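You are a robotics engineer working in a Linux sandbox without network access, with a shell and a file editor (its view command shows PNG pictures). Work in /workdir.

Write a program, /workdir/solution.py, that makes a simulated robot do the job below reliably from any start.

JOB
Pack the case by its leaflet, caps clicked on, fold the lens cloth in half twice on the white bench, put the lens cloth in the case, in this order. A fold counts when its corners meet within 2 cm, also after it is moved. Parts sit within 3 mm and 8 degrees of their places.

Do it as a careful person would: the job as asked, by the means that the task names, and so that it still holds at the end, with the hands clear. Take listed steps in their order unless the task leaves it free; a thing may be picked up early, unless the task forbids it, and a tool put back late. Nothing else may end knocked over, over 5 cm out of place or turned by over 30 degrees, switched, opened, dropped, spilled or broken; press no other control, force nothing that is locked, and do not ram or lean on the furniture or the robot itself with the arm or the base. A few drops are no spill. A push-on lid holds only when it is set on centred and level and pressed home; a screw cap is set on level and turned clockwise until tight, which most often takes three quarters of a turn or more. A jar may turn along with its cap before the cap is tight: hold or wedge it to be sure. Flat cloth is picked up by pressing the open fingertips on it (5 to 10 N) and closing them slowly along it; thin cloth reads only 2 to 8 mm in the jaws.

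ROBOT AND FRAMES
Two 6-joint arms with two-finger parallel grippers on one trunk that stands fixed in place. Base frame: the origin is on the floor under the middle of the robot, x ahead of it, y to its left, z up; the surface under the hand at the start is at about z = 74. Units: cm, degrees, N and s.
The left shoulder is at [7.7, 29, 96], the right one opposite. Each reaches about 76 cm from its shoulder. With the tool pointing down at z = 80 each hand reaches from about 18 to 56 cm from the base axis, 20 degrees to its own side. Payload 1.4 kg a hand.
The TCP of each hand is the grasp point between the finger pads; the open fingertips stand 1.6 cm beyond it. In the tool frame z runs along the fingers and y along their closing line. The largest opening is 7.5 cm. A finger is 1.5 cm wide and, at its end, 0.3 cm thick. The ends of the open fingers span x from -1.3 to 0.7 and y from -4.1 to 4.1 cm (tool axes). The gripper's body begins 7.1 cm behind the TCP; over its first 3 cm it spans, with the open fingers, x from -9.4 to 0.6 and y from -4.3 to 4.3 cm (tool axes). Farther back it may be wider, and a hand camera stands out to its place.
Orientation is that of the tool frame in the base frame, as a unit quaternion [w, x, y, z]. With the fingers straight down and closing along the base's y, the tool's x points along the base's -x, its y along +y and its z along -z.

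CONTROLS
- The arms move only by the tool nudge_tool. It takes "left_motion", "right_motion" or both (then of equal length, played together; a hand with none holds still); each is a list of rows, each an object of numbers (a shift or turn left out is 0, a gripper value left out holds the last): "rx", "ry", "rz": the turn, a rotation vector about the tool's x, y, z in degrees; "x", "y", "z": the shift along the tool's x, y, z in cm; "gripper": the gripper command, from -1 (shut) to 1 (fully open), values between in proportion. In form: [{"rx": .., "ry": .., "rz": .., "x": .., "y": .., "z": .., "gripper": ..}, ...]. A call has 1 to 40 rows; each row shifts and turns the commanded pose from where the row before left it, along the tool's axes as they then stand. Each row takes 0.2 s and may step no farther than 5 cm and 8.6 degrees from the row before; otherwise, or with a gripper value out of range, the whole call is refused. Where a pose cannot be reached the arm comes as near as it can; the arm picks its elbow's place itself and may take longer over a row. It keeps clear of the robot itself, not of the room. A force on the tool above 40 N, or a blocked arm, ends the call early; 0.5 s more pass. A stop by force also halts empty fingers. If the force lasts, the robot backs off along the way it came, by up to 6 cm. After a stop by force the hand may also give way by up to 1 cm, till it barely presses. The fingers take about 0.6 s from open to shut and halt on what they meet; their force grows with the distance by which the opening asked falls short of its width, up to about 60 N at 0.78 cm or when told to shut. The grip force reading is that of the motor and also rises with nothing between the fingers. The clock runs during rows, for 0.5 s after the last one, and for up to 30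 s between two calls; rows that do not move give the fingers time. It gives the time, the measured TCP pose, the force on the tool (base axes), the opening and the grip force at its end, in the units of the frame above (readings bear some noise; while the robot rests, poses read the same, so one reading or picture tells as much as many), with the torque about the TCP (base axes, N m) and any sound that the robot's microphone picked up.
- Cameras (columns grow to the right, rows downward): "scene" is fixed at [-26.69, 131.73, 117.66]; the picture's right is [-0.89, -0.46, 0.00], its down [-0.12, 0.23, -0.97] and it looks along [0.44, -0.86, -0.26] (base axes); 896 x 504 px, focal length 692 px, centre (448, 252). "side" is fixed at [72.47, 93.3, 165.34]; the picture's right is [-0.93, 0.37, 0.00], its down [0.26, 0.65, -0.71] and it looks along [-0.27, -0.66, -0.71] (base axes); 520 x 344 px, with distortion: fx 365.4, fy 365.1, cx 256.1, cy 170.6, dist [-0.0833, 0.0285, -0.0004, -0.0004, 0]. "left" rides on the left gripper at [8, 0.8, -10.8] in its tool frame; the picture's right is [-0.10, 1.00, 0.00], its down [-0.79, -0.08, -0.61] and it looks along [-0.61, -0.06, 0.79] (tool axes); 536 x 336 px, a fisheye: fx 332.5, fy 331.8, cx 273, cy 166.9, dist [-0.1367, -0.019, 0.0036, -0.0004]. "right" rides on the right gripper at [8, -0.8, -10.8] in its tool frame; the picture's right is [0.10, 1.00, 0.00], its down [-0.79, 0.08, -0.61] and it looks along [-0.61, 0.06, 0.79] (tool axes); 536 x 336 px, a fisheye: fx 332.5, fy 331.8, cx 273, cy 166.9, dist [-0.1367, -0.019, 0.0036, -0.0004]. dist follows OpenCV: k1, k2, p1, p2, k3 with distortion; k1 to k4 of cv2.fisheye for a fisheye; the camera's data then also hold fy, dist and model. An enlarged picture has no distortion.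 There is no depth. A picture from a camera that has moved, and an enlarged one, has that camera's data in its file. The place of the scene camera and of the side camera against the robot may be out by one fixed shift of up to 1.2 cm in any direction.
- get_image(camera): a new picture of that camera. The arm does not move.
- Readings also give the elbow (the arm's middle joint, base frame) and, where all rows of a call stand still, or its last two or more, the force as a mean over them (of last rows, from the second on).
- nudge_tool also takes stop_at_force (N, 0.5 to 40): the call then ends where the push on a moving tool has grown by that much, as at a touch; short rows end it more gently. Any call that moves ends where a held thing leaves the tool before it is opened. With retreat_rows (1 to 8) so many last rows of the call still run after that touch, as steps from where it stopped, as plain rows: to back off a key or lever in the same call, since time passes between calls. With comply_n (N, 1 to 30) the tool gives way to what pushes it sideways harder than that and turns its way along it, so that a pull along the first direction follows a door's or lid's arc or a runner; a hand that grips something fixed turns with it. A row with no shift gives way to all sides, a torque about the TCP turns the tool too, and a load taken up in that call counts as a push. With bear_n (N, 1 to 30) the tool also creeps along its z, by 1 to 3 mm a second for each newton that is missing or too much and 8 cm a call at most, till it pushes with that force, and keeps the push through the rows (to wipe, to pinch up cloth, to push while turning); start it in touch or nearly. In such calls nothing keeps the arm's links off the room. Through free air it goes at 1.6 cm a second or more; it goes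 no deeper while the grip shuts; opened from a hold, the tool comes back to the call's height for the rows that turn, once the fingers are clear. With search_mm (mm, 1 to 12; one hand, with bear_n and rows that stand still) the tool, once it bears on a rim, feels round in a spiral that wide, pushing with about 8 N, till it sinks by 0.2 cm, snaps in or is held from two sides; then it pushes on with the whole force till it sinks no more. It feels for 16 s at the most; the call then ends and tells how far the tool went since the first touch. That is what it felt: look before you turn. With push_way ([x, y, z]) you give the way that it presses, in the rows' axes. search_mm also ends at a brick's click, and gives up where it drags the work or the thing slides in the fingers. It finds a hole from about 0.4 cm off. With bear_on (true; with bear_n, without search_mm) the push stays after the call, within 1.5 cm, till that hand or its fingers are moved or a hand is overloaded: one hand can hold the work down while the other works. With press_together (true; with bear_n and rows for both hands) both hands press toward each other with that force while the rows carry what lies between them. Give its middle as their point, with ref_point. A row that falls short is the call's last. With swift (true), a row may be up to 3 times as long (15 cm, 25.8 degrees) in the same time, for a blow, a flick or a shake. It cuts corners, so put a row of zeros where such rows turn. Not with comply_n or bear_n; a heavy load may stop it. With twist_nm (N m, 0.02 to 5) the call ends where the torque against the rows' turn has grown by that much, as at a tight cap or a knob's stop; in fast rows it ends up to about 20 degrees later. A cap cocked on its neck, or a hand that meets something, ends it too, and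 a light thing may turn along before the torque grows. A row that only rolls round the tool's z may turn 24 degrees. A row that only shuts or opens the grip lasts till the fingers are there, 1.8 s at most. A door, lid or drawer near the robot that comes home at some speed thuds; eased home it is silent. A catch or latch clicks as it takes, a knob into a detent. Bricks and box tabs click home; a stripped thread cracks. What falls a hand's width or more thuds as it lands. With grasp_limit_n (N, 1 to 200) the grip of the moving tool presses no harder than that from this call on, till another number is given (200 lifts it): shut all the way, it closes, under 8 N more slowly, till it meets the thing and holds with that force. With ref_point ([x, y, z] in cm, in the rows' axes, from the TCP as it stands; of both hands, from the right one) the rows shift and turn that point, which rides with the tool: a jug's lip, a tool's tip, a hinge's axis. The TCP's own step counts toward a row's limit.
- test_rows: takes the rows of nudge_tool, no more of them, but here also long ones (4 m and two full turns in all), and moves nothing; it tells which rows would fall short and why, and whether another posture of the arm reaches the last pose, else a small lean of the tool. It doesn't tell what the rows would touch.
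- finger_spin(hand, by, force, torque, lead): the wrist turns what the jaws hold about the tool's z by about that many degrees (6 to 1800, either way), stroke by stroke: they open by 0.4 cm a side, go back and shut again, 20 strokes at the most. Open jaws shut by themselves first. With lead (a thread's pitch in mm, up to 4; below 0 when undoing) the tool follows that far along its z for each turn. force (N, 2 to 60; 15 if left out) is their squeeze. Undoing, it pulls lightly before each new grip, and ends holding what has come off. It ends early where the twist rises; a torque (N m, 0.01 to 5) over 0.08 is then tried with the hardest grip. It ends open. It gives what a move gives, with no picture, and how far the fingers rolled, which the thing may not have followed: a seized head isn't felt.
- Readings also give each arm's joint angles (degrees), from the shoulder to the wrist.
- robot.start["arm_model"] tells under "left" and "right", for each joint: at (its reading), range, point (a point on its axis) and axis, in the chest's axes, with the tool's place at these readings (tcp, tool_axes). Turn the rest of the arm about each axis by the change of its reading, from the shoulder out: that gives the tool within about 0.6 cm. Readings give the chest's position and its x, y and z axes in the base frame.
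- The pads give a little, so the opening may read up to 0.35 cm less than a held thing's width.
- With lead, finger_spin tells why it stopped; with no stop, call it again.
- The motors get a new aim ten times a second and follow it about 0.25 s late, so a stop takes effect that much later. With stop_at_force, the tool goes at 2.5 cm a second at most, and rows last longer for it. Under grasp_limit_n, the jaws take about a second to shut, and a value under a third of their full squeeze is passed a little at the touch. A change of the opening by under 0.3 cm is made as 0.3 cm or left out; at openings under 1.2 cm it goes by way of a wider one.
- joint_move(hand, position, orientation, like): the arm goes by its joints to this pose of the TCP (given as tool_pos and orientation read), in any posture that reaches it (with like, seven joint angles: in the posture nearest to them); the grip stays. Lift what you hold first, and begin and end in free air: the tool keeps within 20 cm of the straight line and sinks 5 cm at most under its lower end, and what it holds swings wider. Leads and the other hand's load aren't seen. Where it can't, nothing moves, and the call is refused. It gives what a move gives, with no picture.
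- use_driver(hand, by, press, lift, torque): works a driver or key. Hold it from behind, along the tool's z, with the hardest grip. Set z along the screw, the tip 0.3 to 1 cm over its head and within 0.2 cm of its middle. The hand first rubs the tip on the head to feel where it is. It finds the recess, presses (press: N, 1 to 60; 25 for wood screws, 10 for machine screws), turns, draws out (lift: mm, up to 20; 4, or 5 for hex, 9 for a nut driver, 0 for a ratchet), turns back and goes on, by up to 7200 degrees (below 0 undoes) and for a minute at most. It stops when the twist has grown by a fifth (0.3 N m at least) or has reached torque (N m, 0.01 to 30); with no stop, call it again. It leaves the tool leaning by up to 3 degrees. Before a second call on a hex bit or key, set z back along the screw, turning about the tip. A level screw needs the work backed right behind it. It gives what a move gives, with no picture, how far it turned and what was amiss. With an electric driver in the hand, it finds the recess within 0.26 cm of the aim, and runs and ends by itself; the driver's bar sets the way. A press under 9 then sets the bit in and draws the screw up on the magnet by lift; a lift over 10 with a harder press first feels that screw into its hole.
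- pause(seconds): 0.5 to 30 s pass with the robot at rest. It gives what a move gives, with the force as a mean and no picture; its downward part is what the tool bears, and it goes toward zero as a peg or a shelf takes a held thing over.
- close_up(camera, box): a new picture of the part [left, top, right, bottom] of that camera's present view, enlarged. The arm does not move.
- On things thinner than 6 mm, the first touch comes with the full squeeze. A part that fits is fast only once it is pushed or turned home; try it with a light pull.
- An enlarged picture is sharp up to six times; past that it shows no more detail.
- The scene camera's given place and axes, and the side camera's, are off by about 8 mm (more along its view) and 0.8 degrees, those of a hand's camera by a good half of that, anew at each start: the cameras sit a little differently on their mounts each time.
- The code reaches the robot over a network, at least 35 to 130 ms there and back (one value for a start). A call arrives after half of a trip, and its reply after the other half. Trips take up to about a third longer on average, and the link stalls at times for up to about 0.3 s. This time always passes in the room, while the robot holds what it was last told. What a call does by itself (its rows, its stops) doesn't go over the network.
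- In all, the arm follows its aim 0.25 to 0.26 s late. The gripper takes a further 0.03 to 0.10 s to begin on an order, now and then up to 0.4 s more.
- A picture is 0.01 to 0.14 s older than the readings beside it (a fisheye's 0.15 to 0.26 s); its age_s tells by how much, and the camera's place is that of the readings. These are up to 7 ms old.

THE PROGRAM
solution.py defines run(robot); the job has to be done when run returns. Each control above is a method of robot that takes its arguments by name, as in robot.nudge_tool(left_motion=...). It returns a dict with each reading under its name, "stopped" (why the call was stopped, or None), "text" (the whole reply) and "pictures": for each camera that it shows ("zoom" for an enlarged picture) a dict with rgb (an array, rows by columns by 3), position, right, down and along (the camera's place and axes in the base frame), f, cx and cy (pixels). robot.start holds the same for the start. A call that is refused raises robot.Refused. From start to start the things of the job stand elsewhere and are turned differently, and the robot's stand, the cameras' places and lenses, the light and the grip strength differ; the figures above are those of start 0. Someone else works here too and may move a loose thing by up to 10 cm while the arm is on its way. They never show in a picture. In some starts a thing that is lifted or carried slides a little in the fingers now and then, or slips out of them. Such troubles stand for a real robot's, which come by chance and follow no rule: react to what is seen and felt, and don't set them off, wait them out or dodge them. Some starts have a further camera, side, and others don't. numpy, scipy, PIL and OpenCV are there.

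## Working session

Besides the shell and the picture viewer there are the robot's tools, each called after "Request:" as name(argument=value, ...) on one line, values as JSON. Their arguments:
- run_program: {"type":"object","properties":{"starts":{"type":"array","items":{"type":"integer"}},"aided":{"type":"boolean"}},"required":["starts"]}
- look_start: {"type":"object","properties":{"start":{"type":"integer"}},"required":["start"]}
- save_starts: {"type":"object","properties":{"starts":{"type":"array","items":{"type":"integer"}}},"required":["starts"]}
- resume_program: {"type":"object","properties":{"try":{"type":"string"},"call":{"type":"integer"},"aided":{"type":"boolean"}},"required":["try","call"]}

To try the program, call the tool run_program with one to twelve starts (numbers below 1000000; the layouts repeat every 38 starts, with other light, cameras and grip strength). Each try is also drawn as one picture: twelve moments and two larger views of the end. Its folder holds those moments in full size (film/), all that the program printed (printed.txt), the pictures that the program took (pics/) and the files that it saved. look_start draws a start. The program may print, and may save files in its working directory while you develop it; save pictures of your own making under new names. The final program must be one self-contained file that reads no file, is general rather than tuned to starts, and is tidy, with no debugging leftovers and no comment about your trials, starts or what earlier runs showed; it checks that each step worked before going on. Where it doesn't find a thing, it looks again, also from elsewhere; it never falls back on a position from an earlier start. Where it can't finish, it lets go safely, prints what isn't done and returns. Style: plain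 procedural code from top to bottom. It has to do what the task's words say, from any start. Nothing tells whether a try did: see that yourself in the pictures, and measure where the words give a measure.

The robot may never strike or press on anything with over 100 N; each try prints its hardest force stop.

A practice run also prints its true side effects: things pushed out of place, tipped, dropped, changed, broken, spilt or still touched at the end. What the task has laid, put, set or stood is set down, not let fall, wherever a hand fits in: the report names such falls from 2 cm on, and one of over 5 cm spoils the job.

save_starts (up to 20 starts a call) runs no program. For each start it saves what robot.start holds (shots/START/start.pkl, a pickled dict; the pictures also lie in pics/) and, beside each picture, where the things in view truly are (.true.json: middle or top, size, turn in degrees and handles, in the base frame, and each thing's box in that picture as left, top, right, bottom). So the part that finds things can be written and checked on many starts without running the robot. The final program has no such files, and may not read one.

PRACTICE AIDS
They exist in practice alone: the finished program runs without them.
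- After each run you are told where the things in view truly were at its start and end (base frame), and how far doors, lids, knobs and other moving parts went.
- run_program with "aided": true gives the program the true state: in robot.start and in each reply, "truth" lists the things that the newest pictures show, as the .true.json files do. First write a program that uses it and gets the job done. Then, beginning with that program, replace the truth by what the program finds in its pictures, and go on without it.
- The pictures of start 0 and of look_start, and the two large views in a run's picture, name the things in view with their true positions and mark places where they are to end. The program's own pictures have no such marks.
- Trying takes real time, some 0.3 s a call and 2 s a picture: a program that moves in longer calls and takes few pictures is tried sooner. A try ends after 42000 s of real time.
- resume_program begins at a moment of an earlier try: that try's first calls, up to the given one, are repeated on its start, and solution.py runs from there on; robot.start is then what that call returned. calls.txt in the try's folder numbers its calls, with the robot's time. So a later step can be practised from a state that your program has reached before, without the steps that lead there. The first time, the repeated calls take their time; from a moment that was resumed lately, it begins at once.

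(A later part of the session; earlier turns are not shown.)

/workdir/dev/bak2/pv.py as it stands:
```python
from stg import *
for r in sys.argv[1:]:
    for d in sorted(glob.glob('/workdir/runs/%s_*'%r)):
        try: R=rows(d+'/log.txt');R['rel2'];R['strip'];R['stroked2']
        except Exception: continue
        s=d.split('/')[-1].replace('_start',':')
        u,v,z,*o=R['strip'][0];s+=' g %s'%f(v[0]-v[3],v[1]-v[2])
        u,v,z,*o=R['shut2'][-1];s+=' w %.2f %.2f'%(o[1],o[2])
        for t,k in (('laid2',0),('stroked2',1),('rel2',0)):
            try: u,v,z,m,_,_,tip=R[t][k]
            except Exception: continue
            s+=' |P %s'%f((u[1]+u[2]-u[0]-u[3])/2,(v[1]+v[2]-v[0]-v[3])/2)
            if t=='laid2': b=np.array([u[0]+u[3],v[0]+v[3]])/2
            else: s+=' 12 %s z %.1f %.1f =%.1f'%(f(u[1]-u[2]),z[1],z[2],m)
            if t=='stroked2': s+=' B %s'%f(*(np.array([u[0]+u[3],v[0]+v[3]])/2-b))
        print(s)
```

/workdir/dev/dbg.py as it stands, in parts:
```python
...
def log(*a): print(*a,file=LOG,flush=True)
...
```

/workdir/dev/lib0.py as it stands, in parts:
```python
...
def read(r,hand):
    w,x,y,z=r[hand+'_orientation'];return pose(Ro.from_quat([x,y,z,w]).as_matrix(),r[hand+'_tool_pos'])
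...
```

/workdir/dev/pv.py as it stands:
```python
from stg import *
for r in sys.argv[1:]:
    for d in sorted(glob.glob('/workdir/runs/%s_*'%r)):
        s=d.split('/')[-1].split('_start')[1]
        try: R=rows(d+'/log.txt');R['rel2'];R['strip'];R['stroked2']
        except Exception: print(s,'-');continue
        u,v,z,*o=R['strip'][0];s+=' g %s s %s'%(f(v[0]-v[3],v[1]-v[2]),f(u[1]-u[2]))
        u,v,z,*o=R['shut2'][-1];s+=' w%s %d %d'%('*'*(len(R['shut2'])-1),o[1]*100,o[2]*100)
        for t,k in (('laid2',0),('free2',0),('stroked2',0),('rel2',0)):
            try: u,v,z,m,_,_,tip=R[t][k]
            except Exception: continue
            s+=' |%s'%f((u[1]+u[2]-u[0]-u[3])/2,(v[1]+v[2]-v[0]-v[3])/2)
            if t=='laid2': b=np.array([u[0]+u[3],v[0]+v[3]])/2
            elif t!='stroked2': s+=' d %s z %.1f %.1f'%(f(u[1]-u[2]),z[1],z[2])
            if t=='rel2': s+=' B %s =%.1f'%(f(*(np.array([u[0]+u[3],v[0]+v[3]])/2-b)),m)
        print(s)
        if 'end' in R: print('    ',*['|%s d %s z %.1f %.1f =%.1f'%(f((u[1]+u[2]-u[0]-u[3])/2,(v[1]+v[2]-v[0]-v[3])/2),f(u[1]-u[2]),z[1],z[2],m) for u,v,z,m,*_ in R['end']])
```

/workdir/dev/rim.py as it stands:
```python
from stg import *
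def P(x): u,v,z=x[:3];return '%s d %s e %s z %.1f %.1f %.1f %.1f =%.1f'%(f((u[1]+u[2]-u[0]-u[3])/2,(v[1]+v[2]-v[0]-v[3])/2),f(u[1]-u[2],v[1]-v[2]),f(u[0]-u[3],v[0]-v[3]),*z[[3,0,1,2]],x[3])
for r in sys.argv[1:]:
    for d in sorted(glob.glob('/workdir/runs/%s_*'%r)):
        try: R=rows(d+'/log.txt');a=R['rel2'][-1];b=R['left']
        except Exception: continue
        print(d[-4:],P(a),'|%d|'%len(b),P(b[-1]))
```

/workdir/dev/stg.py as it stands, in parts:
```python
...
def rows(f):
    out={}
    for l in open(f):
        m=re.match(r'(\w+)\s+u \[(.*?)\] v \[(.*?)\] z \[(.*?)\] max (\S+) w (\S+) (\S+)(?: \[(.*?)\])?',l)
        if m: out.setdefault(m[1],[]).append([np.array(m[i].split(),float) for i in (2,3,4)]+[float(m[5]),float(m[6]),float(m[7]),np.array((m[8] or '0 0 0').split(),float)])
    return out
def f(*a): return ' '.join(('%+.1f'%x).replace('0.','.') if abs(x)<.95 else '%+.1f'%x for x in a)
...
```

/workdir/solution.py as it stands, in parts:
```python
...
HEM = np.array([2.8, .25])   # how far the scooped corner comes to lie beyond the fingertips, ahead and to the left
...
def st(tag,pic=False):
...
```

Request:
run_program(starts=[2557,2550,2576,2595,2588,2614,2633,2626,2652], aided=true)

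```text
start 2557: the program ran to its end; ended at 474 s after 220 calls; force stops 0; side effects: none; picture: runs/103_start2557/film.png
truly, at the start (base frame, cm): polish tin middle [38.0, -22.0, 75.6], turned -149.0 degrees; eye loupe middle [39.4, -46.9, 75.8], turned -65.0 degrees; lens brush middle [28.4, -19.5, 77.8], turned 173.0 degrees; dust blower middle [30.0, -39.6, 78.6], turned -156.0 degrees; swab tube middle [38.0, -32.6, 77.5], turned -173.0 degrees; lens cleaner middle [34.2, -14.1, 78.1], turned 105.0 degrees; cleaner cap middle [33.0, -5.1, 75.3], turned 153.0 degrees; swab cap middle [38.8, -6.2, 74.7], turned -56.0 degrees; polish cap middle [29.2, -28.3, 74.6], turned 79.0 degrees; lens cloth middle [51.2, 20.3, 74.0], its own corners [[39.4, 37.3, 74.1], [34.4, 9.7, 74.1], [62.2, 4.1, 74.1], [67.3, 31.7, 74.1]], 100% lying open; white bench top [59.0, -6.5, 74.0], turned -90.0 degrees; case top [53.0, -30.9, 74.5], turned -90.0 degrees; blue case middle [53.0, -24.5, 75.2], turned -90.0 degrees
truly, at the end (base frame, cm): polish tin middle [38.0, -22.0, 75.6], turned -149.0 degrees; eye loupe middle [39.4, -46.9, 75.8], turned -65.0 degrees; lens brush middle [28.4, -19.5, 77.8], turned 173.0 degrees; dust blower middle [30.0, -39.6, 78.6], turned -156.0 degrees; swab tube middle [38.0, -32.6, 77.5], turned -173.0 degrees; lens cleaner middle [34.2, -14.1, 78.1], turned 105.0 degrees; cleaner cap middle [33.0, -5.1, 75.3], turned 153.0 degrees; swab cap middle [38.8, -6.2, 74.7], turned -56.0 degrees; polish cap middle [29.2, -28.3, 74.6], turned 79.0 degrees; lens cloth middle [43.1, 13.6, 74.9], its own corners [[46.7, 23.3, 74.1], [49.6, 19.3, 74.5], [47.9, 19.4, 74.9], [45.5, 23.2, 74.2]], 27% lying open; white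 bench top [59.0, -6.5, 74.0], turned -90.0 degrees; case top [53.0, -30.9, 74.5], turned -90.0 degrees; lamp hood middle [47.5, 73.0, 76.8], turned -90.0 degrees; spot lens middle [37.5, 76.5, 74.5], turned -90.0 degrees
{'KINDS': 'CCU'}
fold 1 gap -0.1 0.2 shear -0.8 -0.8 rel2 1.2/0.9 > 2.0/1.9 > 6.2/6.2 > 5.7/5.7

start 2550: the program ran to its end; ended at 472 s after 239 calls; force stops 0; side effects: none; picture: runs/103_start2550/film.png
truly, at the start (base frame, cm): polish tin middle [31.2, -34.3, 75.6], turned -82.0 degrees; eye loupe middle [37.9, -22.4, 75.8], turned -93.0 degrees; lens brush middle [37.7, -28.2, 77.8], turned 51.0 degrees; dust blower middle [34.0, -43.2, 78.6], turned 106.0 degrees; swab tube middle [38.0, -8.8, 77.5], turned -84.0 degrees; lens cleaner middle [29.7, -26.4, 78.1], turned -116.0 degrees; cleaner cap middle [36.3, -3.0, 75.3], turned 171.0 degrees; swab cap middle [28.4, -4.0, 74.7], turned -64.0 degrees; polish cap middle [29.4, -19.3, 74.6], turned -78.0 degrees; lens cloth middle [47.6, 25.7, 74.0], its own corners [[33.2, 40.5, 74.1], [32.8, 12.4, 74.1], [61.1, 11.4, 74.1], [61.6, 39.5, 74.1]], 100% lying open; white bench top [59.0, -1.5, 74.0], turned -90.0 degrees; case top [53.0, -25.9, 74.5], turned -90.0 degrees; blue case middle [53.0, -19.5, 75.2], turned -90.0 degrees
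truly, at the end (base frame, cm): polish tin middle [31.2, -34.3, 75.6], turned -82.0 degrees; eye loupe middle [37.9, -22.4, 75.8], turned -93.0 degrees; lens brush middle [37.7, -28.2, 77.8], turned 51.0 degrees; dust blower middle [34.0, -43.2, 78.6], turned 106.0 degrees; swab tube middle [38.0, -8.8, 77.5], turned -84.0 degrees; lens cleaner middle [29.7, -26.4, 78.1], turned -116.0 degrees; cleaner cap middle [36.3, -3.0, 75.3], turned 171.0 degrees; swab cap middle [28.4, -4.0, 74.7], turned -64.0 degrees; polish cap middle [29.4, -19.3, 74.6], turned -78.0 degrees; lens cloth middle [42.1, 16.4, 75.3], its own corners [[53.2, 12.4, 74.1], [43.7, 21.7, 74.2], [41.6, 22.7, 74.1], [46.8, 18.5, 74.5]], 34% lying open; white bench top [59.0, -1.5, 74.0], turned -90.0 degrees; case top [53.0, -25.9, 74.5], turned -90.0 degrees; lamp hood middle [47.5, 78.0, 76.8], turned -90.0 degrees
{'KINDS': 'UUV'}
fold 1 gap 0.7 0.1 shear -0.7 -0.6 rel2 1.9/1.8 > 7.7/7.1 > 11.3/11.3 > 15.5/15.5

start 2576: the program ran to its end; ended at 458 s after 231 calls; force stops 0; side effects: none; picture: runs/103_start2576/film.png
truly, at the start (base frame, cm): polish tin middle [40.2, -47.1, 75.6], turned -83.0 degrees; eye loupe middle [38.0, -30.1, 75.8], turned 155.0 degrees; lens brush middle [36.6, -22.4, 77.8], turned -58.0 degrees; dust blower middle [31.2, -43.0, 78.6], turned -77.0 degrees; swab tube middle [24.5, -21.0, 77.5], turned 141.0 degrees; lens cleaner middle [35.8, -13.5, 78.1], turned 143.0 degrees; cleaner cap middle [41.7, -3.5, 75.3], turned -29.0 degrees; swab cap middle [30.8, -3.3, 74.7], turned 1.0 degrees; polish cap middle [30.8, -22.9, 74.6], turned -96.0 degrees; lens cloth middle [46.5, 15.8, 74.0], its own corners [[27.8, 24.5, 74.1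], [37.6, -1.7, 74.1], [64.3, 7.4, 74.1], [54.6, 33.8, 74.1]], 100% lying open; white bench top [59.0, -6.5, 74.0], turned -90.0 degrees; case top [53.0, -30.9, 74.5], turned -90.0 degrees; blue case middle [53.0, -24.5, 75.2], turned -90.0 degrees
truly, at the end (base frame, cm): polish tin middle [40.2, -47.1, 75.6], turned -83.0 degrees; eye loupe middle [38.0, -30.1, 75.8], turned 155.0 degrees; lens brush middle [36.6, -22.4, 77.8], turned -58.0 degrees; dust blower middle [31.2, -43.0, 78.6], turned -77.0 degrees; swab tube middle [24.5, -21.0, 77.5], turned 141.0 degrees; lens cleaner middle [35.8, -13.5, 78.1], turned 143.0 degrees; cleaner cap middle [41.7, -3.5, 75.3], turned -29.0 degrees; swab cap middle [30.8, -3.3, 74.7], turned 1.0 degrees; polish cap middle [30.8, -22.9, 74.6], turned -96.0 degrees; lens cloth middle [43.0, 14.2, 74.6], its own corners [[49.5, 21.4, 75.0], [52.1, 15.9, 75.0], [50.3, 17.2, 75.1], [43.7, 20.6, 74.1]], 28% lying open; white bench top [59.0, -6.5, 74.0], turned -90.0 degrees; case top [53.0, -30.9, 74.5], turned -90.0 degrees; lamp hood middle [47.5, 73.0, 76.8], turned -90.0 degrees; spot lens middle [37.5, 76.5, 74.5], turned -90.0 degrees
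{'KINDS': 'VVC'}
fold 1 gap -0.0 -0.3 shear -0.4 -0.4 rel2 2.0/1.6 > 5.8/5.8 > 6.5/6.4 > 9.7/9.6

start 2595: the program ran to its end; ended at 461 s after 223 calls; force stops 0; side effects: none; picture: runs/103_start2595/film.png
truly, at the start (base frame, cm): polish tin middle [38.0, -22.0, 75.6], turned -149.0 degrees; eye loupe middle [39.4, -46.9, 75.8], turned -65.0 degrees; lens brush middle [28.4, -19.5, 77.8], turned 173.0 degrees; dust blower middle [30.0, -39.6, 78.6], turned -156.0 degrees; swab tube middle [38.0, -32.6, 77.5], turned -173.0 degrees; lens cleaner middle [34.2, -14.1, 78.1], turned 105.0 degrees; cleaner cap middle [33.0, -5.1, 75.3], turned 153.0 degrees; swab cap middle [38.8, -6.2, 74.7], turned -56.0 degrees; polish cap middle [29.2, -28.3, 74.6], turned 79.0 degrees; lens cloth middle [51.2, 20.3, 74.0], its own corners [[39.4, 37.3, 74.1], [34.4, 9.7, 74.1], [62.2, 4.1, 74.1], [67.3, 31.7, 74.1]], 100% lying open; white bench top [59.0, -6.5, 74.0], turned -90.0 degrees; case top [53.0, -30.9, 74.5], turned -90.0 degrees; blue case middle [53.0, -24.5, 75.2], turned -90.0 degrees; leaflet middle [78.4, -24.5, 87.3], turned -92.0 degrees
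truly, at the end (base frame, cm): polish tin middle [38.0, -22.0, 75.6], turned -149.0 degrees; eye loupe middle [39.4, -46.9, 75.8], turned -65.0 degrees; lens brush middle [28.4, -19.5, 77.8], turned 173.0 degrees; dust blower middle [30.0, -39.6, 78.6], turned -156.0 degrees; swab tube middle [38.0, -32.6, 77.5], turned -173.0 degrees; lens cleaner middle [34.2, -14.1, 78.1], turned 105.0 degrees; cleaner cap middle [33.0, -5.1, 75.3], turned 153.0 degrees; swab cap middle [38.8, -6.2, 74.7], turned -56.0 degrees; polish cap middle [29.2, -28.3, 74.6], turned 79.0 degrees; lens cloth middle [40.2, 14.0, 74.5], its own corners [[44.4, 21.8, 74.1], [44.9, 22.3, 74.1], [43.6, 23.1, 74.3], [43.3, 19.2, 74.0]], 29% lying open; white bench top [59.0, -6.5, 74.0], turned -90.0 degrees; case top [53.0, -30.9, 74.5], turned -90.0 degrees; lamp hood middle [47.5, 73.0, 76.8], turned -90.0 degrees; spot lens middle [37.5, 76.5, 74.5], turned -90.0 degrees
{'KINDS': 'UUC'}
fold 1 gap 0.6 0.3 shear -0.6 -0.5 rel2 1.6/1.4 > 5.7/5.7 > 8.3/8.3 > 3.9/3.9

start 2588: the program ran to its end; ended at 483 s after 244 calls; force stops 0; side effects: none; picture: runs/103_start2588/film.png
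truly, at the start (base frame, cm): polish tin middle [31.2, -34.3, 75.6], turned -82.0 degrees; eye loupe middle [37.9, -22.4, 75.8], turned -93.0 degrees; lens brush middle [37.7, -28.2, 77.8], turned 51.0 degrees; dust blower middle [34.0, -43.2, 78.6], turned 106.0 degrees; swab tube middle [38.0, -8.8, 77.5], turned -84.0 degrees; lens cleaner middle [29.7, -26.4, 78.1], turned -116.0 degrees; cleaner cap middle [36.3, -3.0, 75.3], turned 171.0 degrees; swab cap middle [28.4, -4.0, 74.7], turned -64.0 degrees; polish cap middle [29.4, -19.3, 74.6], turned -78.0 degrees; lens cloth middle [47.6, 25.7, 74.0], its own corners [[33.2, 40.5, 74.1], [32.8, 12.4, 74.1], [61.1, 11.4, 74.1], [61.6, 39.5, 74.1]], 100% lying open; white bench top [59.0, -1.5, 74.0], turned -90.0 degrees; case top [53.0, -25.9, 74.5], turned -90.0 degrees; blue case middle [53.0, -19.5, 75.2], turned -90.0 degrees; leaflet middle [78.7, -11.6, 87.3], turned -82.0 degrees
truly, at the end (base frame, cm): polish tin middle [31.2, -34.3, 75.6], turned -82.0 degrees; eye loupe middle [37.9, -22.4, 75.8], turned -93.0 degrees; lens brush middle [37.7, -28.2, 77.8], turned 51.0 degrees; dust blower middle [34.0, -43.2, 78.6], turned 106.0 degrees; swab tube middle [38.0, -8.8, 77.5], turned -84.0 degrees; lens cleaner middle [29.7, -26.4, 78.1], turned -116.0 degrees; cleaner cap middle [36.3, -3.0, 75.3], turned 171.0 degrees; swab cap middle [28.4, -4.0, 74.7], turned -64.0 degrees; polish cap middle [29.4, -19.3, 74.6], turned -78.0 degrees; lens cloth middle [43.0, 14.1, 74.8], its own corners [[50.8, 19.0, 74.1], [52.1, 17.9, 75.5], [48.1, 21.5, 75.3], [48.2, 16.7, 74.1]], 28% lying open; white bench top [59.0, -1.5, 74.0], turned -90.0 degrees; case top [53.0, -25.9, 74.5], turned -90.0 degrees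; lamp hood middle [47.5, 78.0, 76.8], turned -90.0 degrees
{'KINDS': 'VVU'}
fold 1 gap 0.6 0.0 shear -0.7 -0.6 rel2 4.4/4.2 > 3.1/2.9 > 3.7/3.5 > 5.4/5.4

start 2614: the program ran to its end; ended at 438 s after 225 calls; force stops 0; side effects: none; picture: runs/103_start2614/film.png
truly, at the start (base frame, cm): polish tin middle [40.2, -47.1, 75.6], turned -83.0 degrees; eye loupe middle [38.0, -30.1, 75.8], turned 155.0 degrees; lens brush middle [36.6, -22.4, 77.8], turned -58.0 degrees; dust blower middle [31.2, -43.0, 78.6], turned -77.0 degrees; swab tube middle [24.5, -21.0, 77.5], turned 141.0 degrees; lens cleaner middle [35.8, -13.5, 78.1], turned 143.0 degrees; cleaner cap middle [41.7, -3.5, 75.3], turned -29.0 degrees; swab cap middle [30.8, -3.3, 74.7], turned 1.0 degrees; polish cap middle [30.8, -22.9, 74.6], turned -96.0 degrees; lens cloth middle [46.5, 15.8, 74.0], its own corners [[27.8, 24.5, 74.1], [37.6, -1.7, 74.1], [64.3, 7.4, 74.1], [54.6, 33.8, 74.1]], 100% lying open; white bench top [59.0, -6.5, 74.0], turned -90.0 degrees; case top [53.0, -30.9, 74.5], turned -90.0 degrees; blue case middle [53.0, -24.5, 75.2], turned -90.0 degrees
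truly, at the end (base frame, cm): polish tin middle [40.2, -47.1, 75.6], turned -83.0 degrees; eye loupe middle [38.0, -30.1, 75.8], turned 155.0 degrees; lens brush middle [36.6, -22.4, 77.8], turned -58.0 degrees; dust blower middle [31.2, -43.0, 78.6], turned -77.0 degrees; swab tube middle [24.5, -21.0, 77.5], turned 141.0 degrees; lens cleaner middle [35.8, -13.5, 78.1], turned 143.0 degrees; cleaner cap middle [41.7, -3.5, 75.3], turned -29.0 degrees; swab cap middle [30.8, -3.3, 74.7], turned 1.0 degrees; polish cap middle [30.8, -22.9, 74.6], turned -96.0 degrees; lens cloth middle [41.3, 15.3, 74.7], its own corners [[46.0, 24.4, 74.1], [45.4, 22.9, 74.8], [45.2, 23.3, 75.2], [42.9, 16.3, 74.1]], 26% lying open; white bench top [59.0, -6.5, 74.0], turned -90.0 degrees; case top [53.0, -30.9, 74.5], turned -90.0 degrees; lamp hood middle [47.5, 73.0, 76.8], turned -90.0 degrees; spot lens middle [37.5, 76.5, 74.5], turned -90.0 degrees
{'KINDS': 'CCV'}
fold 1 gap 0.3 -0.2 shear -0.3 -0.5 rel2 1.7/1.5 > 3.5/3.4 > 2.4/2.3 > 8.7/8.7

start 2633: the program ran to its end; ended at 436 s after 216 calls; force stops 0; side effects: none; picture: runs/103_start2633/film.png
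truly, at the start (base frame, cm): polish tin middle [38.0, -22.0, 75.6], turned -149.0 degrees; eye loupe middle [39.4, -46.9, 75.8], turned -65.0 degrees; lens brush middle [28.4, -19.5, 77.8], turned 173.0 degrees; dust blower middle [30.0, -39.6, 78.6], turned -156.0 degrees; swab tube middle [38.0, -32.6, 77.5], turned -173.0 degrees; lens cleaner middle [34.2, -14.1, 78.1], turned 105.0 degrees; cleaner cap middle [33.0, -5.1, 75.3], turned 153.0 degrees; swab cap middle [38.8, -6.2, 74.7], turned -56.0 degrees; polish cap middle [29.2, -28.3, 74.6], turned 79.0 degrees; lens cloth middle [51.2, 20.3, 74.0], its own corners [[39.4, 37.3, 74.1], [34.4, 9.7, 74.1], [62.2, 4.1, 74.1], [67.3, 31.7, 74.1]], 100% lying open; white bench top [59.0, -6.5, 74.0], turned -90.0 degrees; case top [53.0, -30.9, 74.5], turned -90.0 degrees; blue case middle [53.0, -24.5, 75.2], turned -90.0 degrees; leaflet middle [78.4, -24.5, 87.3], turned -92.0 degrees
truly, at the end (base frame, cm): polish tin middle [38.0, -22.0, 75.6], turned -149.0 degrees; eye loupe middle [39.4, -46.9, 75.8], turned -65.0 degrees; lens brush middle [28.4, -19.5, 77.8], turned 173.0 degrees; dust blower middle [30.0, -39.6, 78.6], turned -156.0 degrees; swab tube middle [38.0, -32.6, 77.5], turned -173.0 degrees; lens cleaner middle [34.2, -14.1, 78.1], turned 105.0 degrees; cleaner cap middle [33.0, -5.1, 75.3], turned 153.0 degrees; swab cap middle [38.8, -6.2, 74.7], turned -56.0 degrees; polish cap middle [29.2, -28.3, 74.6], turned 79.0 degrees; lens cloth middle [41.9, 13.0, 74.6], its own corners [[49.7, 20.2, 74.2], [49.7, 17.4, 75.2], [47.5, 18.2, 75.5], [44.9, 14.6, 74.0]], 26% lying open; white bench top [59.0, -6.5, 74.0], turned -90.0 degrees; case top [53.0, -30.9, 74.5], turned -90.0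 degrees; spot lens middle [37.5, 76.5, 74.5], turned -90.0 degrees
{'KINDS': 'CCU'}
fold 1 gap 0.8 0.2 shear -0.4 -0.5 rel2 1.5/1.2 > 2.5/2.3 > 2.8/2.7 > 7.4/7.4

start 2626: the program ran to its end; ended at 441 s after 225 calls; force stops 0; side effects: none; picture: runs/103_start2626/film.png
truly, at the start (base frame, cm): polish tin middle [31.2, -34.3, 75.6], turned -82.0 degrees; eye loupe middle [37.9, -22.4, 75.8], turned -93.0 degrees; lens brush middle [37.7, -28.2, 77.8], turned 51.0 degrees; dust blower middle [34.0, -43.2, 78.6], turned 106.0 degrees; swab tube middle [38.0, -8.8, 77.5], turned -84.0 degrees; lens cleaner middle [29.7, -26.4, 78.1], turned -116.0 degrees; cleaner cap middle [36.3, -3.0, 75.3], turned 171.0 degrees; swab cap middle [28.4, -4.0, 74.7], turned -64.0 degrees; polish cap middle [29.4, -19.3, 74.6], turned -78.0 degrees; lens cloth middle [47.6, 25.7, 74.0], its own corners [[33.2, 40.5, 74.1], [32.8, 12.4, 74.1], [61.1, 11.4, 74.1], [61.6, 39.5, 74.1]], 100% lying open; white bench top [59.0, -1.5, 74.0], turned -90.0 degrees; case top [53.0, -25.9, 74.5], turned -90.0 degrees; blue case middle [53.0, -19.5, 75.2], turned -90.0 degrees
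truly, at the end (base frame, cm): polish tin middle [31.2, -34.3, 75.6], turned -82.0 degrees; eye loupe middle [37.9, -22.4, 75.8], turned -93.0 degrees; lens brush middle [37.7, -28.2, 77.8], turned 51.0 degrees; dust blower middle [34.0, -43.2, 78.6], turned 106.0 degrees; swab tube middle [38.0, -8.8, 77.5], turned -84.0 degrees; lens cleaner middle [29.7, -26.4, 78.1], turned -116.0 degrees; cleaner cap middle [36.3, -3.0, 75.3], turned 171.0 degrees; swab cap middle [28.4, -4.0, 74.7], turned -64.0 degrees; polish cap middle [29.4, -19.3, 74.6], turned -78.0 degrees; lens cloth middle [41.8, 14.6, 74.6], its own corners [[50.5, 20.5, 74.1], [50.5, 18.1, 74.1], [47.0, 21.0, 75.4], [46.8, 22.1, 74.7]], 28% lying open; white bench top [59.0, -1.5, 74.0], turned -90.0 degrees; case top [53.0, -25.9, 74.5], turned -90.0 degrees; lamp hood middle [47.5, 78.0, 76.8], turned -90.0 degrees
{'KINDS': 'UUV'}
fold 1 gap 0.3 -0.1 shear -0.7 -0.6 rel2 2.3/2.2 > 6.0/6.0 > 6.2/6.1 > 5.5/5.4

start 2652: the program ran to its end; ended at 471 s after 228 calls; force stops 0; side effects: none; picture: runs/103_start2652/film.png
truly, at the start (base frame, cm): polish tin middle [40.2, -47.1, 75.6], turned -83.0 degrees; eye loupe middle [38.0, -30.1, 75.8], turned 155.0 degrees; lens brush middle [36.6, -22.4, 77.8], turned -58.0 degrees; dust blower middle [31.2, -43.0, 78.6], turned -77.0 degrees; swab tube middle [24.5, -21.0, 77.5], turned 141.0 degrees; lens cleaner middle [35.8, -13.5, 78.1], turned 143.0 degrees; cleaner cap middle [41.7, -3.5, 75.3], turned -29.0 degrees; swab cap middle [30.8, -3.3, 74.7], turned 1.0 degrees; polish cap middle [30.8, -22.9, 74.6], turned -96.0 degrees; lens cloth middle [46.5, 15.8, 74.0], its own corners [[27.8, 24.5, 74.1],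 [37.6, -1.7, 74.1], [64.3, 7.4, 74.1], [54.6, 33.8, 74.1]], 100% lying open; white bench top [59.0, -6.5, 74.0], turned -90.0 degrees; case top [53.0, -30.9, 74.5], turned -90.0 degrees; blue case middle [53.0, -24.5, 75.2], turned -90.0 degrees
truly, at the end (base frame, cm): polish tin middle [40.2, -47.1, 75.6], turned -83.0 degrees; eye loupe middle [38.0, -30.1, 75.8], turned 155.0 degrees; lens brush middle [36.6, -22.4, 77.8], turned -58.0 degrees; dust blower middle [31.2, -43.0, 78.6], turned -77.0 degrees; swab tube middle [24.5, -21.0, 77.5], turned 141.0 degrees; lens cleaner middle [35.8, -13.5, 78.1], turned 143.0 degrees; cleaner cap middle [41.7, -3.5, 75.3], turned -29.0 degrees; swab cap middle [30.8, -3.3, 74.7], turned 1.0 degrees; polish cap middle [30.8, -22.9, 74.6], turned -96.0 degrees; lens cloth middle [43.0, 12.7, 74.5], its own corners [[50.5, 20.4, 74.1], [50.5, 18.1, 74.9], [49.2, 18.0, 75.1], [42.7, 15.1, 74.1]], 28% lying open; white bench top [59.0, -6.5, 74.0], turned -90.0 degrees; case top [53.0, -30.9, 74.5], turned -90.0 degrees; lamp hood middle [47.5, 73.0, 76.8], turned -90.0 degrees; spot lens middle [37.5, 76.5, 74.5], turned -90.0 degrees
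{'KINDS': 'VVC'}
fold 1 gap 0.4 -0.3 shear -0.3 -0.4 rel2 2.1/1.6 > 6.2/6.2 > 6.8/6.8 > 9.4/9.4
```

```bash
cd /workdir/dev; python3 pv.py 103; python3 - <<'E'
import cv2,glob,numpy as np
I=[cv2.resize(cv2.imread(f),(200,200),interpolation=cv2.INTER_AREA) for f in sorted(glob.glob('/workdir/runs/103_*/z00*'))]
I.append(I[0]*0);cv2.imwrite('/workdir/v/a.png',np.vstack([np.hstack(I[:5]),np.hstack(I[5:])]))
import sys;sys.argv=['']
from rim import *
for d in sorted(glob.glob('/workdir/runs/103_*')):
    R=rows(d+'/log.txt');print(d[-4:],re.search(r'hang (\w) ',open(d+'/log.txt').read())[1],P(R['begin'][0]),'| nip',R['nip'][0][3],R['nip'][0][4],'hung',R['hung'][0][3],'|',P(R['again'][0]))
E
```

```text
2550 g +.6 +.2 s +.6 w 17 34 |-2.8 +.4 |-3.8 +.1 d +1.1 z 3.2 2.1 |+.0 -.5 |+.1 +.2 d +1.8 z 0.6 1.2 B -.6 -.2 =1.9
     |+1.7 +.6 d +6.5 z 0.1 3.5 =7.7 |-1.1 +2.4 d +11.4 z 0.3 0.1 =11.3 |-9.8 +2.2 d +2.3 z 0.2 0.1 =15.5
2557 g -.1 +.2 s +.8 w 23 26 |-2.6 -.4 |-2.6 -.2 d +1.3 z 3.7 1.5 |+.0 -.7 |+.1 -.6 d +.8 z 0.2 1.0 B -.6 -.2 =1.2
     |+.1 -1.1 d +1.5 z 0.6 1.2 =2.0 |+1.9 -4.5 d +1.7 z 0.7 1.1 =6.2 |+2.2 -4.1 d +1.7 z 0.5 0.9 =5.7
2576 g +.0 -.3 s +.4 w 27 54 |-2.9 -.2 |-3.5 -.1 d +.0 z 1.7 1.4 |+.9 -1.4 |+.5 -1.2 d +.7 z 1.3 1.0 B -1.0 -.2 =2.0
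     |+3.9 -.5 d +.0 z 0.5 0.8 =5.8 |+3.5 -1.8 d +.3 z 0.8 1.0 =6.5 |+3.5 -5.3 d +1.4 z 1.0 1.1 =9.7
2588 g +.6 +.0 s +.6 w* 24 24 |-2.7 +1.0 |-4.0 +1.0 d -.4 z 0.7 0.3 |+.1 +1.3 |+.7 +1.8 d +2.4 z 1.3 1.3 B +.9 -.3 =4.4
     |+1.9 +.3 d +1.5 z 1.3 1.7 =3.1 |+2.2 -.2 d +1.3 z 1.3 1.5 =3.7 |+.6 +1.8 d +4.0 z 1.5 1.3 =5.4
2595 g +.7 +.3 s +.5 w 20 31 |-2.8 -.3 |-4.4 -.3 d +.8 z 3.1 1.7 |-1.6 -.1 |+.6 +.5 d +.5 z 0.3 1.1 B -.6 -.5 =1.6
     |+.6 +3.5 d +2.9 z 0.1 0.2 =5.7 |-.2 +4.6 d +3.1 z 0.1 0.4 =8.3 |+1.2 +2.0 d +1.0 z 0.1 0.3 =3.9
2614 g +.3 -.2 s +.5 w 26 28 |-2.7 +.3 |-3.6 +.5 d +.1 z 1.9 1.5 |-1.3 -.3 |-.2 -.7 d +1.2 z 1.2 1.4 B -.9 -.1 =1.7
     |+.2 -2.5 d +1.2 z 1.2 1.4 =3.5 |-.2 -1.3 d +1.0 z 0.9 1.4 =2.4 |+1.6 +2.4 d +.1 z 0.8 1.2 =8.7
2626 g +.3 -.1 s +.6 w 24 73 |-2.4 -.2 |-1.6 -1.1 d +4.8 z 0.1 1.7 |-.2 -1.2 |+.6 -.5 d +1.8 z 0.4 1.5 B -.8 +.1 =2.3
     |-1.7 +2.4 d +4.4 z 0.1 1.1 =6.0 |-1.8 +1.6 d +4.5 z 0.1 0.9 =6.2 |+.1 -1.7 d +3.5 z 0.1 1.4 =5.5
2633 g +.8 +.2 s +.5 w 42 38 |-3.2 +.1 |-3.4 +.6 d +.1 z 2.2 1.8 |-.1 -.1 |-.1 -.1 d +1.1 z 0.9 1.3 B -.6 -.8 =1.5
     |+.0 -1.3 d +.8 z 1.0 1.4 =2.5 |-.1 -1.7 d +2.7 z 1.1 1.4 =2.8 |+1.2 +.6 d +2.3 z 1.2 1.5 =7.4
2652 g +.4 -.3 s +.4 w 38 42 |-2.9 +.3 |-3.9 +.4 d +.0 z 2.2 1.8 |-1.5 +.3 |-.5 +.8 d +1.1 z 0.9 1.5 B -.6 -.2 =2.1
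     |+2.1 +.3 d +1.3 z 0.9 1.2 =6.2 |+2.4 +.1 d +1.4 z 0.8 1.3 =6.8 |+3.3 +.3 d +1.3 z 0.9 1.1 =9.4
2550 U +.1 +.3 d +1.7 -.6 e +.7 +1.3 z 0.1 0.1 0.6 1.2 =1.9 | nip 2.5 0.82 hung 8.0 | +1.9 +.2 d +5.8 -3.8 e +4.7 +2.6 z 0.0 0.1 0.1 3.5 =7.7
2557 C +.1 -.5 d +.9 -.2 e +.4 +.2 z 0.1 0.2 0.2 1.0 =1.2 | nip 1.2 0.46 hung 2.9 | +.2 -1.1 d +1.6 -.7 e +.6 -.2 z 0.2 0.3 0.6 1.2 =2.0
2576 V +.6 -1.1 d +.8 -.5 e +.2 +.2 z 0.1 0.2 1.3 1.0 =2.0 | nip 1.9 0.22 hung 5.1 | +3.8 -1.0 d +.0 +.8 e +3.8 +3.0 z 0.1 1.1 0.5 0.8 =5.8
2588 V +.8 +1.7 d +2.3 -1.3 e -1.1 +3.5 z 0.1 0.1 1.3 1.3 =4.4 | nip 4.1 0.21 hung 3.2 | +1.9 -.0 d +1.4 -.8 e +.7 +.6 z 0.1 0.2 1.3 1.7 =3.1
2595 U +.6 +.5 d +.6 -.3 e +.6 +.9 z 0.1 0.2 0.3 1.1 =1.6 | nip 1.8 0.83 hung 6.2 | +.9 +3.5 d +2.7 -2.9 e +3.3 +1.2 z 0.0 0.1 0.1 0.2 =5.7
2614 C -.2 -.7 d +1.2 -.8 e +.5 +.6 z 0.1 0.2 1.2 1.4 =1.7 | nip 2.0 0.26 hung 3.8 | +.5 -2.5 d +1.3 -.7 e +.2 +.8 z 0.1 0.2 1.2 1.4 =3.5
2626 U +.4 -.5 d +1.8 -.9 e +1.5 +.4 z 0.1 0.1 0.4 1.5 =2.3 | nip 2.6 0.7 hung 7.1 | -1.3 +2.6 d +3.8 -3.6 e +1.3 +2.0 z 0.6 0.1 0.1 1.1 =6.0
2633 C -.1 -.2 d +1.2 -.2 e +.2 +.9 z 0.1 0.1 0.9 1.3 =1.5 | nip 1.9 0.25 hung 3.0 | +.1 -1.2 d +.8 +1.1 e +.4 +.8 z 0.2 0.4 1.0 1.4 =2.5
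2652 V -.3 +.8 d +1.1 -.7 e +.4 +.5 z 0.1 0.2 0.9 1.5 =2.1 | nip 1.7 0.23 hung 3.5 | +2.1 +.1 d +1.3 -.4 e +6.2 +.5 z 0.1 0.1 0.9 1.2 =6.2
```

View /workdir/v/a.png

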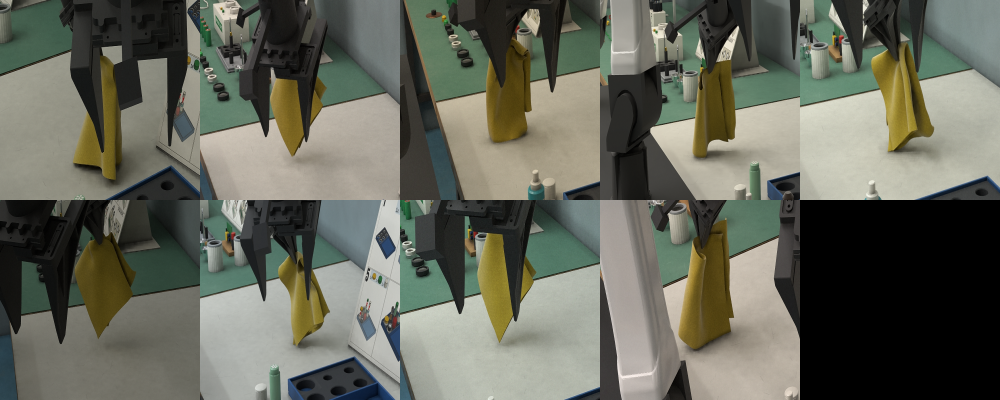

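```bash
cd /workdir/dev; cat > rg.py <<'E'
from stg import *
for r in sys.argv[1:]:
    for d in sorted(glob.glob('/workdir/runs/%s_*'%r)):
        try: R=rows(d+'/log.txt');e=R['rel2'][0];l=R['laid2'][0];a=R['landed2'][-1];sh=R['shut2'][-1];b=R['borne2'][0];s=R['stroked2'][0]
        except Exception: continue
        m=lambda x,k,i:(x[k][i[0]]+x[k][i[1]])/2
        T,B=(1,2),(0,3)
        print(d[-4:],'ins',f(a[1][1]-a[6][1],a[1][2]-a[6][1]),'deep',f(sh[6][0]-a[0][1],sh[6][0]-a[0][2]),'w%d %d'%(sh[4]*100,sh[5]*100),'| tip-B',f(l[6][0]-m(l,0,B),l[6][1]-m(l,1,B)),'| v1,v2,vB: borne',f(*(np.r_[b[1][1:3],m(b,1,B)]-m(l,1,B))),'str',f(*(np.r_[s[1][1:3],m(s,1,B)]-m(l,1,B))),'end',f(*(np.r_[e[1][1:3],m(e,1,B)]-m(l,1,B))),'tipmove',f(s[6][1]-b[6][1]),'| res',f(*(e[1][1:3]-m(e,1,B)-(l[6][1]-m(l,1,B)+a[1][1:3]-a[6][1]))),'u',f(*(e[0][1:3]-m(e,0,B)-(l[6][0]-m(l,0,B)+sh[6][0]-a[0][1:3]))))
E
python3 rg.py 101 102 103 | sed 's/v1,v2,vB: //; s/tipmove/tm/'
```

```text
2284 ins +.5 +.8 deep +1.7 +2.1 w21 42 | tip-B -4.0 -1.1 | borne -.5 -.1 +.0 str -.6 -.0 +.5 end -1.2 -.1 +.1 tm +.2 | res -.7 +.1 u +2.1 +.4
2291 ins +.2 -.1 deep +2.7 +3.1 w26 27 | tip-B -3.0 -.2 | borne +.2 +.1 -.2 str -1.3 -.3 +.2 end -1.3 -.8 -.1 tm -.1 | res -1.1 -.3 u +1.0 -.9
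2310 ins -.4 -.2 deep +2.0 +2.3 w30 38 | tip-B -3.9 +.5 | borne +.1 +.4 +.0 str +.0 +.4 +.1 end -1.1 -.8 -.3 tm +.3 | res -.9 -.7 u +1.7 +.4
2329 ins +.5 +.3 deep +2.6 +3.1 w53 42 | tip-B -3.8 -.2 | borne +.6 +.5 -.0 str -.1 +.4 +.5 end -.7 -.3 -.0 tm -.1 | res -1.0 -.3 u +1.0 -.6
2360 ins +1.6 +1.6 deep +1.1 +2.0 w22 22 | tip-B -4.1 -1.8 | borne -1.0 -.6 +.0 str -.9 -.8 +.3 end -.9 -.8 -.3 tm +.3 | res -.4 -.3 u +3.0 +.3
2367 ins +.9 +.8 deep +2.9 +3.2 w27 27 | tip-B -2.7 -1.0 | borne +.2 +.4 -.1 str -.1 +.2 +.1 end -.6 -.2 -.4 tm +.2 | res -.1 +.4 u -.1 -1.3
2386 ins +.9 +1.1 deep +2.3 +2.7 w27 48 | tip-B -3.5 -.5 | borne +.4 +.7 +.0 str -.4 +.4 +.4 end -.8 -.1 +.0 tm +.1 | res -1.2 -.8 u +1.4 +.1
2405 ins +.9 +.6 deep +1.9 +2.6 w23 44 | tip-B -3.4 -1.0 | borne -.6 -.4 -.1 str -1.9 -.9 +.4 end -.4 -.2 -.1 tm +.1 | res -.2 +.3 u +1.7 +.0
2436 ins +.8 +1.0 deep +1.5 +1.8 w26 96 | tip-B -3.3 -.8 | borne +.2 +.5 +.2 str -.3 +.6 +.3 end -.1 +.6 +.3 tm +.1 | res -.4 +.1 u +2.9 +1.4
2443 ins +.7 +.5 deep +2.1 +2.9 w18 26 | tip-B -2.5 -.7 | borne +.6 +.6 -.2 str +.8 +.8 -.3 end +.8 +.8 -.2 tm +.3 | res +0.9 +1.1 u +.3 -2.6
2462 ins +1.0 +1.3 deep +2.7 +3.2 w28 28 | tip-B -3.1 -1.1 | borne +.8 +1.2 +.3 str +.5 +1.4 +.1 end +.5 +1.4 +.1 tm +.3 | res +.4 +1.0 u +1.4 -.3
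2474 ins +.4 +.3 deep +.9 +1.8 w15 25 | tip-B -3.8 -.5 | borne +.8 +1.0 +.1 str +.1 +.5 -.5 end +.1 +.3 -.6 tm +.3 | res +.8 +1.1 u +2.9 +.3
2481 ins +.8 +.7 deep +2.8 +3.4 w24 28 | tip-B -3.9 +1.2 | borne +2.4 +1.5 +.9 str +.9 +1.6 +.8 end +1.7 +1.9 +.8 tm +.0 | res -1.1 -.8 u -.1 -3.6
2500 ins +.7 +1.0 deep +1.7 +2.2 w25 25 | tip-B -2.9 -.8 | borne +.2 +.6 +.1 str -.2 +.3 +.4 end -.2 +.3 +.3 tm +.1 | res -.4 -.2 u +2.0 +.9
2512 ins +.5 +.8 deep +1.2 +1.7 w40 36 | tip-B -3.6 -1.2 | borne -.4 -.1 +.1 str -.1 +.4 -.1 end +.4 +.8 +.1 tm -.1 | res +1.1 +1.2 u +2.7 +1.6
2519 ins +.2 +.1 deep +3.7 +4.2 w55 43 | tip-B -1.3 +.4 | borne +.9 +1.1 +.1 str +.8 +.9 -.1 end +.7 +1.0 -.1 tm -.1 | res +.2 +.6 u -1.7 -3.4
2538 ins -.9 +.8 deep +2.4 +2.6 w33 38 | tip-B -3.2 -.4 | borne -1.4 +.4 +.1 str -1.8 +.1 -.8 end -1.6 +.4 -.6 tm +.0 | res +.2 +.6 u +1.3 +.1
2550 ins +13.9 +14.3 deep -20.7 -9.3 w17 34 | tip-B -3.5 -.8 | borne -.1 +.4 +.0 str -.8 +.4 +.2 end -.2 +.2 -.2 tm +.0 | res -13.1 -13.0 u +25.2 +12.0
2557 ins +1.4 +3.1 deep -18.5 -16.8 w23 26 | tip-B -2.8 -1.4 | borne -.6 -.1 -.2 str -.8 -.3 +.2 end -.9 -.6 -.2 tm +.1 | res -.7 -2.1 u +21.9 +19.4
2576 ins +11.2 +10.7 deep -18.4 -18.2 w27 54 | tip-B -3.1 -1.2 | borne -.2 +.2 +.0 str -1.5 -.9 +.2 end -1.7 -1.1 -.2 tm +.1 | res -11.4 -10.3 u +22.4 +21.4
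2588 ins +5.9 +6.7 deep -19.0 -17.7 w24 24 | tip-B -3.6 +.3 | borne +.8 +1.4 -.0 str +.5 +1.4 -.3 end +.9 +2.0 -.3 tm +.3 | res -4.9 -4.6 u +24.4 +20.8
2595 ins +8.8 +13.6 deep -17.9 -14.7 w20 31 | tip-B -2.7 -.8 | borne -.1 -.3 -.1 str -.5 +.2 +.0 end -.2 +.1 -.5 tm +.1 | res -7.7 -12.2 u +21.4 +17.8
2614 ins +10.4 +11.7 deep -14.3 -13.3 w26 28 | tip-B -3.2 -.4 | borne +.2 +.7 +.0 str -.4 +.3 +.2 end -1.1 -.4 -.1 tm +.1 | res -11.0 -11.6 u +17.8 +15.6
2626 ins +10.3 +13.4 deep -17.8 -13.3 w24 73 | tip-B -3.3 -.8 | borne -2.6 +.2 +.1 str -2.1 +.1 +.2 end -.8 +.1 +.1 tm +.0 | res -10.4 -12.6 u +22.6 +16.2
2633 ins +5.5 +5.9 deep -19.7 -17.1 w42 38 | tip-B -2.7 -1.2 | borne +.4 +.5 -.3 str -.3 +.0 -.0 end -1.1 -.7 -.8 tm +.0 | res -4.6 -4.6 u +22.8 +19.1
2652 ins +11.8 +11.9 deep -17.5 -16.1 w38 42 | tip-B -3.2 -.4 | borne +.1 +.8 +.0 str -.0 +.7 +.1 end +.3 +1.0 -.2 tm +.1 | res -10.9 -10.3 u +20.8 +18.3
```

```bash
cd /workdir/dev; cat > rg.py <<'E'
from stg import *
A=[]
for r in sys.argv[1:]:
    for d in sorted(glob.glob('/workdir/runs/%s_*'%r)):
        t=open(d+'/log.txt').read().split('STAGE PACKET')[0];open('/tmp/l.txt','w').write(t)
        try: R=rows('/tmp/l.txt');e=R['rel2'][0];l=R['laid2'][0];a=R['landed2'][-1];sh=R['shut2'][-1];b=R['borne2'][0];s=R['stroked2'][0]
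        except Exception: continue
        hv=float(re.search(r'^HEM = np.array\(\[.*?, (.*?)\]',open(d+'/solution.py').read(),re.M)[1])
        m=lambda x,k,i:(x[k][i[0]]+x[k][i[1]])/2
        T,B=(1,2),(0,3);st=R['strip'][0]
        ins=float(re.findall(r'aim far .* (\S+)',t)[-1])
        row=[a[6][2],b[6][2],ins,st[1][0]-st[1][3],st[1][1]-st[1][2],m(l,1,T)-m(l,1,B)+hv,m(b,1,T)-m(l,1,B)+hv,m(e,1,T)-m(e,1,B)+hv]
        if len(R['shut2'])==1: A.append(row)
        print(d[-4:],f(*row))
A=np.array(A);np.set_printoptions(precision=2,suppress=True);print(A.mean(0),A.std(0));print(np.corrcoef(np.c_[A,A[:,1]-A[:,0]].T)[5:8])
E
python3 rg.py 101 102 103; grep -A14 "STAGE STRIP" /workdir/runs/103_start2588/log.txt | cut -c1-170 | sed 's/  */ /g'
```

```text
2284 -.3 -.2 +1.0 +.4 -.3 +.2 +.3 -.2
2291 +.0 +.0 +1.2 +.7 +.3 +.5 +.8 -.3
2310 -.2 -.4 +.5 +.6 -.2 +.7 +.8 -.0
2329 +.2 +.2 +1.2 +.7 +.2 +1.0 +1.1 +.1
2360 -.1 -.1 +2.1 -.4 -.0 -.6 -.2 +.1
2367 +.1 +.2 +1.9 +.9 +.1 +.4 +.9 +.6
2386 -.2 -.2 +1.6 +.2 -.2 +.8 +1.1 +.1
2405 +.1 +.1 +2.1 -.1 +.3 +.1 +.1 +.5
2436 -.1 -.1 +1.6 +.9 -.2 +.3 +.6 +.1
2443 +.1 +.1 +1.5 -.2 +.2 -1.5 +.8 +1.2
2462 -.1 -.1 +2.0 -.1 -.3 +.2 +1.2 +1.0
2474 -.3 -.5 +1.7 +.2 +.1 +.3 +1.1 +1.0
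2481 -.1 -.0 +1.6 +.3 +.1 +2.0 +2.1 +1.2
2500 -.2 -.2 +1.4 -.4 -.3 +.5 +.6 -.0
2512 -.1 -.1 +1.6 +.1 -.3 -.2 -.0 +.8
2519 -.4 -.2 +1.7 +.7 +.1 +.7 +1.2 +1.1
2538 -.2 -.3 +1.5 -.1 -1.7 -.5 -.3 +.1
2550 -.3 -.2 +1.7 +.6 +.2 +.7 +.4 +.4
2557 +.1 +.1 +1.7 -.1 +.2 -.2 -.1 -.3
2576 -.1 -.2 +1.8 +.0 -.3 +.0 +.2 -.9
2588 -.3 -.4 +1.9 +.6 +.0 +1.3 +1.4 +2.0
2595 +.0 +.1 +1.8 +.7 +.3 -.1 +.1 +.8
2614 -.3 -.3 +1.5 +.3 -.2 +.6 +.7 -.4
2626 -.3 -.2 +1.7 +.3 -.1 +.0 -0.9 -.2
2633 +.1 +.1 +2.2 +.8 +.2 +.3 +.7 +.2
2652 -.2 -.3 +1.6 +.4 -.3 +.6 +.7 +1.0
[-0.11 -0.11  1.61  0.3  -0.08  0.27  0.55  0.31] [0.16 0.18 0.36 0.39 0.4  0.63 0.62 0.57]
[[-0.21 -0.11 -0.23  0.47  0.16  1.    0.64  0.05  0.14]
 [ 0.06  0.05 -0.15  0.27  0.27  0.64  1.    0.46 -0.  ]
 [ 0.01  0.1   0.23  0.05  0.18  0.05  0.46  1.    0.17]]
STAGE STRIP call 82 215.3 498 (array([44.85, 20.21]), 98.82974529266357, 14.478129386901855, 28.614412307739258)
strip u [28.8 0.6 0. 28.1] v [ 0.3 0. 0. -0.3] z [0.2 0.2 0.1 0.1] max 28.8 w 7.46 7.49 [17.6 3.2 16.5] 82
cost fold the strip 0.4
cost look at the cloth 0.7
aim right [31.82 10.86] [32.11 11.26]
cost look at the cloth 0.7
aim left [29.6 25.16] [29.65 24.82]
landed2 u [28.8 0.6 0. 28.1] v [ 0.3 0. 0. -0.3] z [0.2 0.2 0.1 0.1] max 28.8 w 4.65 4.69 [ 0.3 -0.8 -0.3] 97
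shut2 u [28.2 2.3 2.6 27.8] v [ 0.5 -0.3 -0.4 -0.1] z [0.2 1. 0.1 0.1] max 26.0 w 0.88 0.24 [ 1.8 -1. -0.3] 103
cost look at the cloth 0.7
aim left [29.6 25.16] [29.92 24.36]
landed2 u [28.2 0.2 0.2 27.8] v [ 0.5 -0.4 -0.6 -0.2] z [0.2 0.6 0.1 0.1] max 28.1 w 4.65 0.24 [ 0.5 -1.2 -0.3] 111
shut2 u [24.9 2.9 2.8 27.5] v [ 3.7 -1.1 -0.9 0. ] z [0.1 0.7 0.3 0.1] max 24.7 w 0.24 0.24 [ 2. -1.6 -0.3] 115
aim behind 0.0
lifted2 u [24.9 3.6 3.6 27.5] v [ 3.7 -1.2 -1. 0. ] z [0.1 5. 4.6 0.1] max 24.4 w 0.24 0.24 [ 2.9 -1.7 4. ] 117
```

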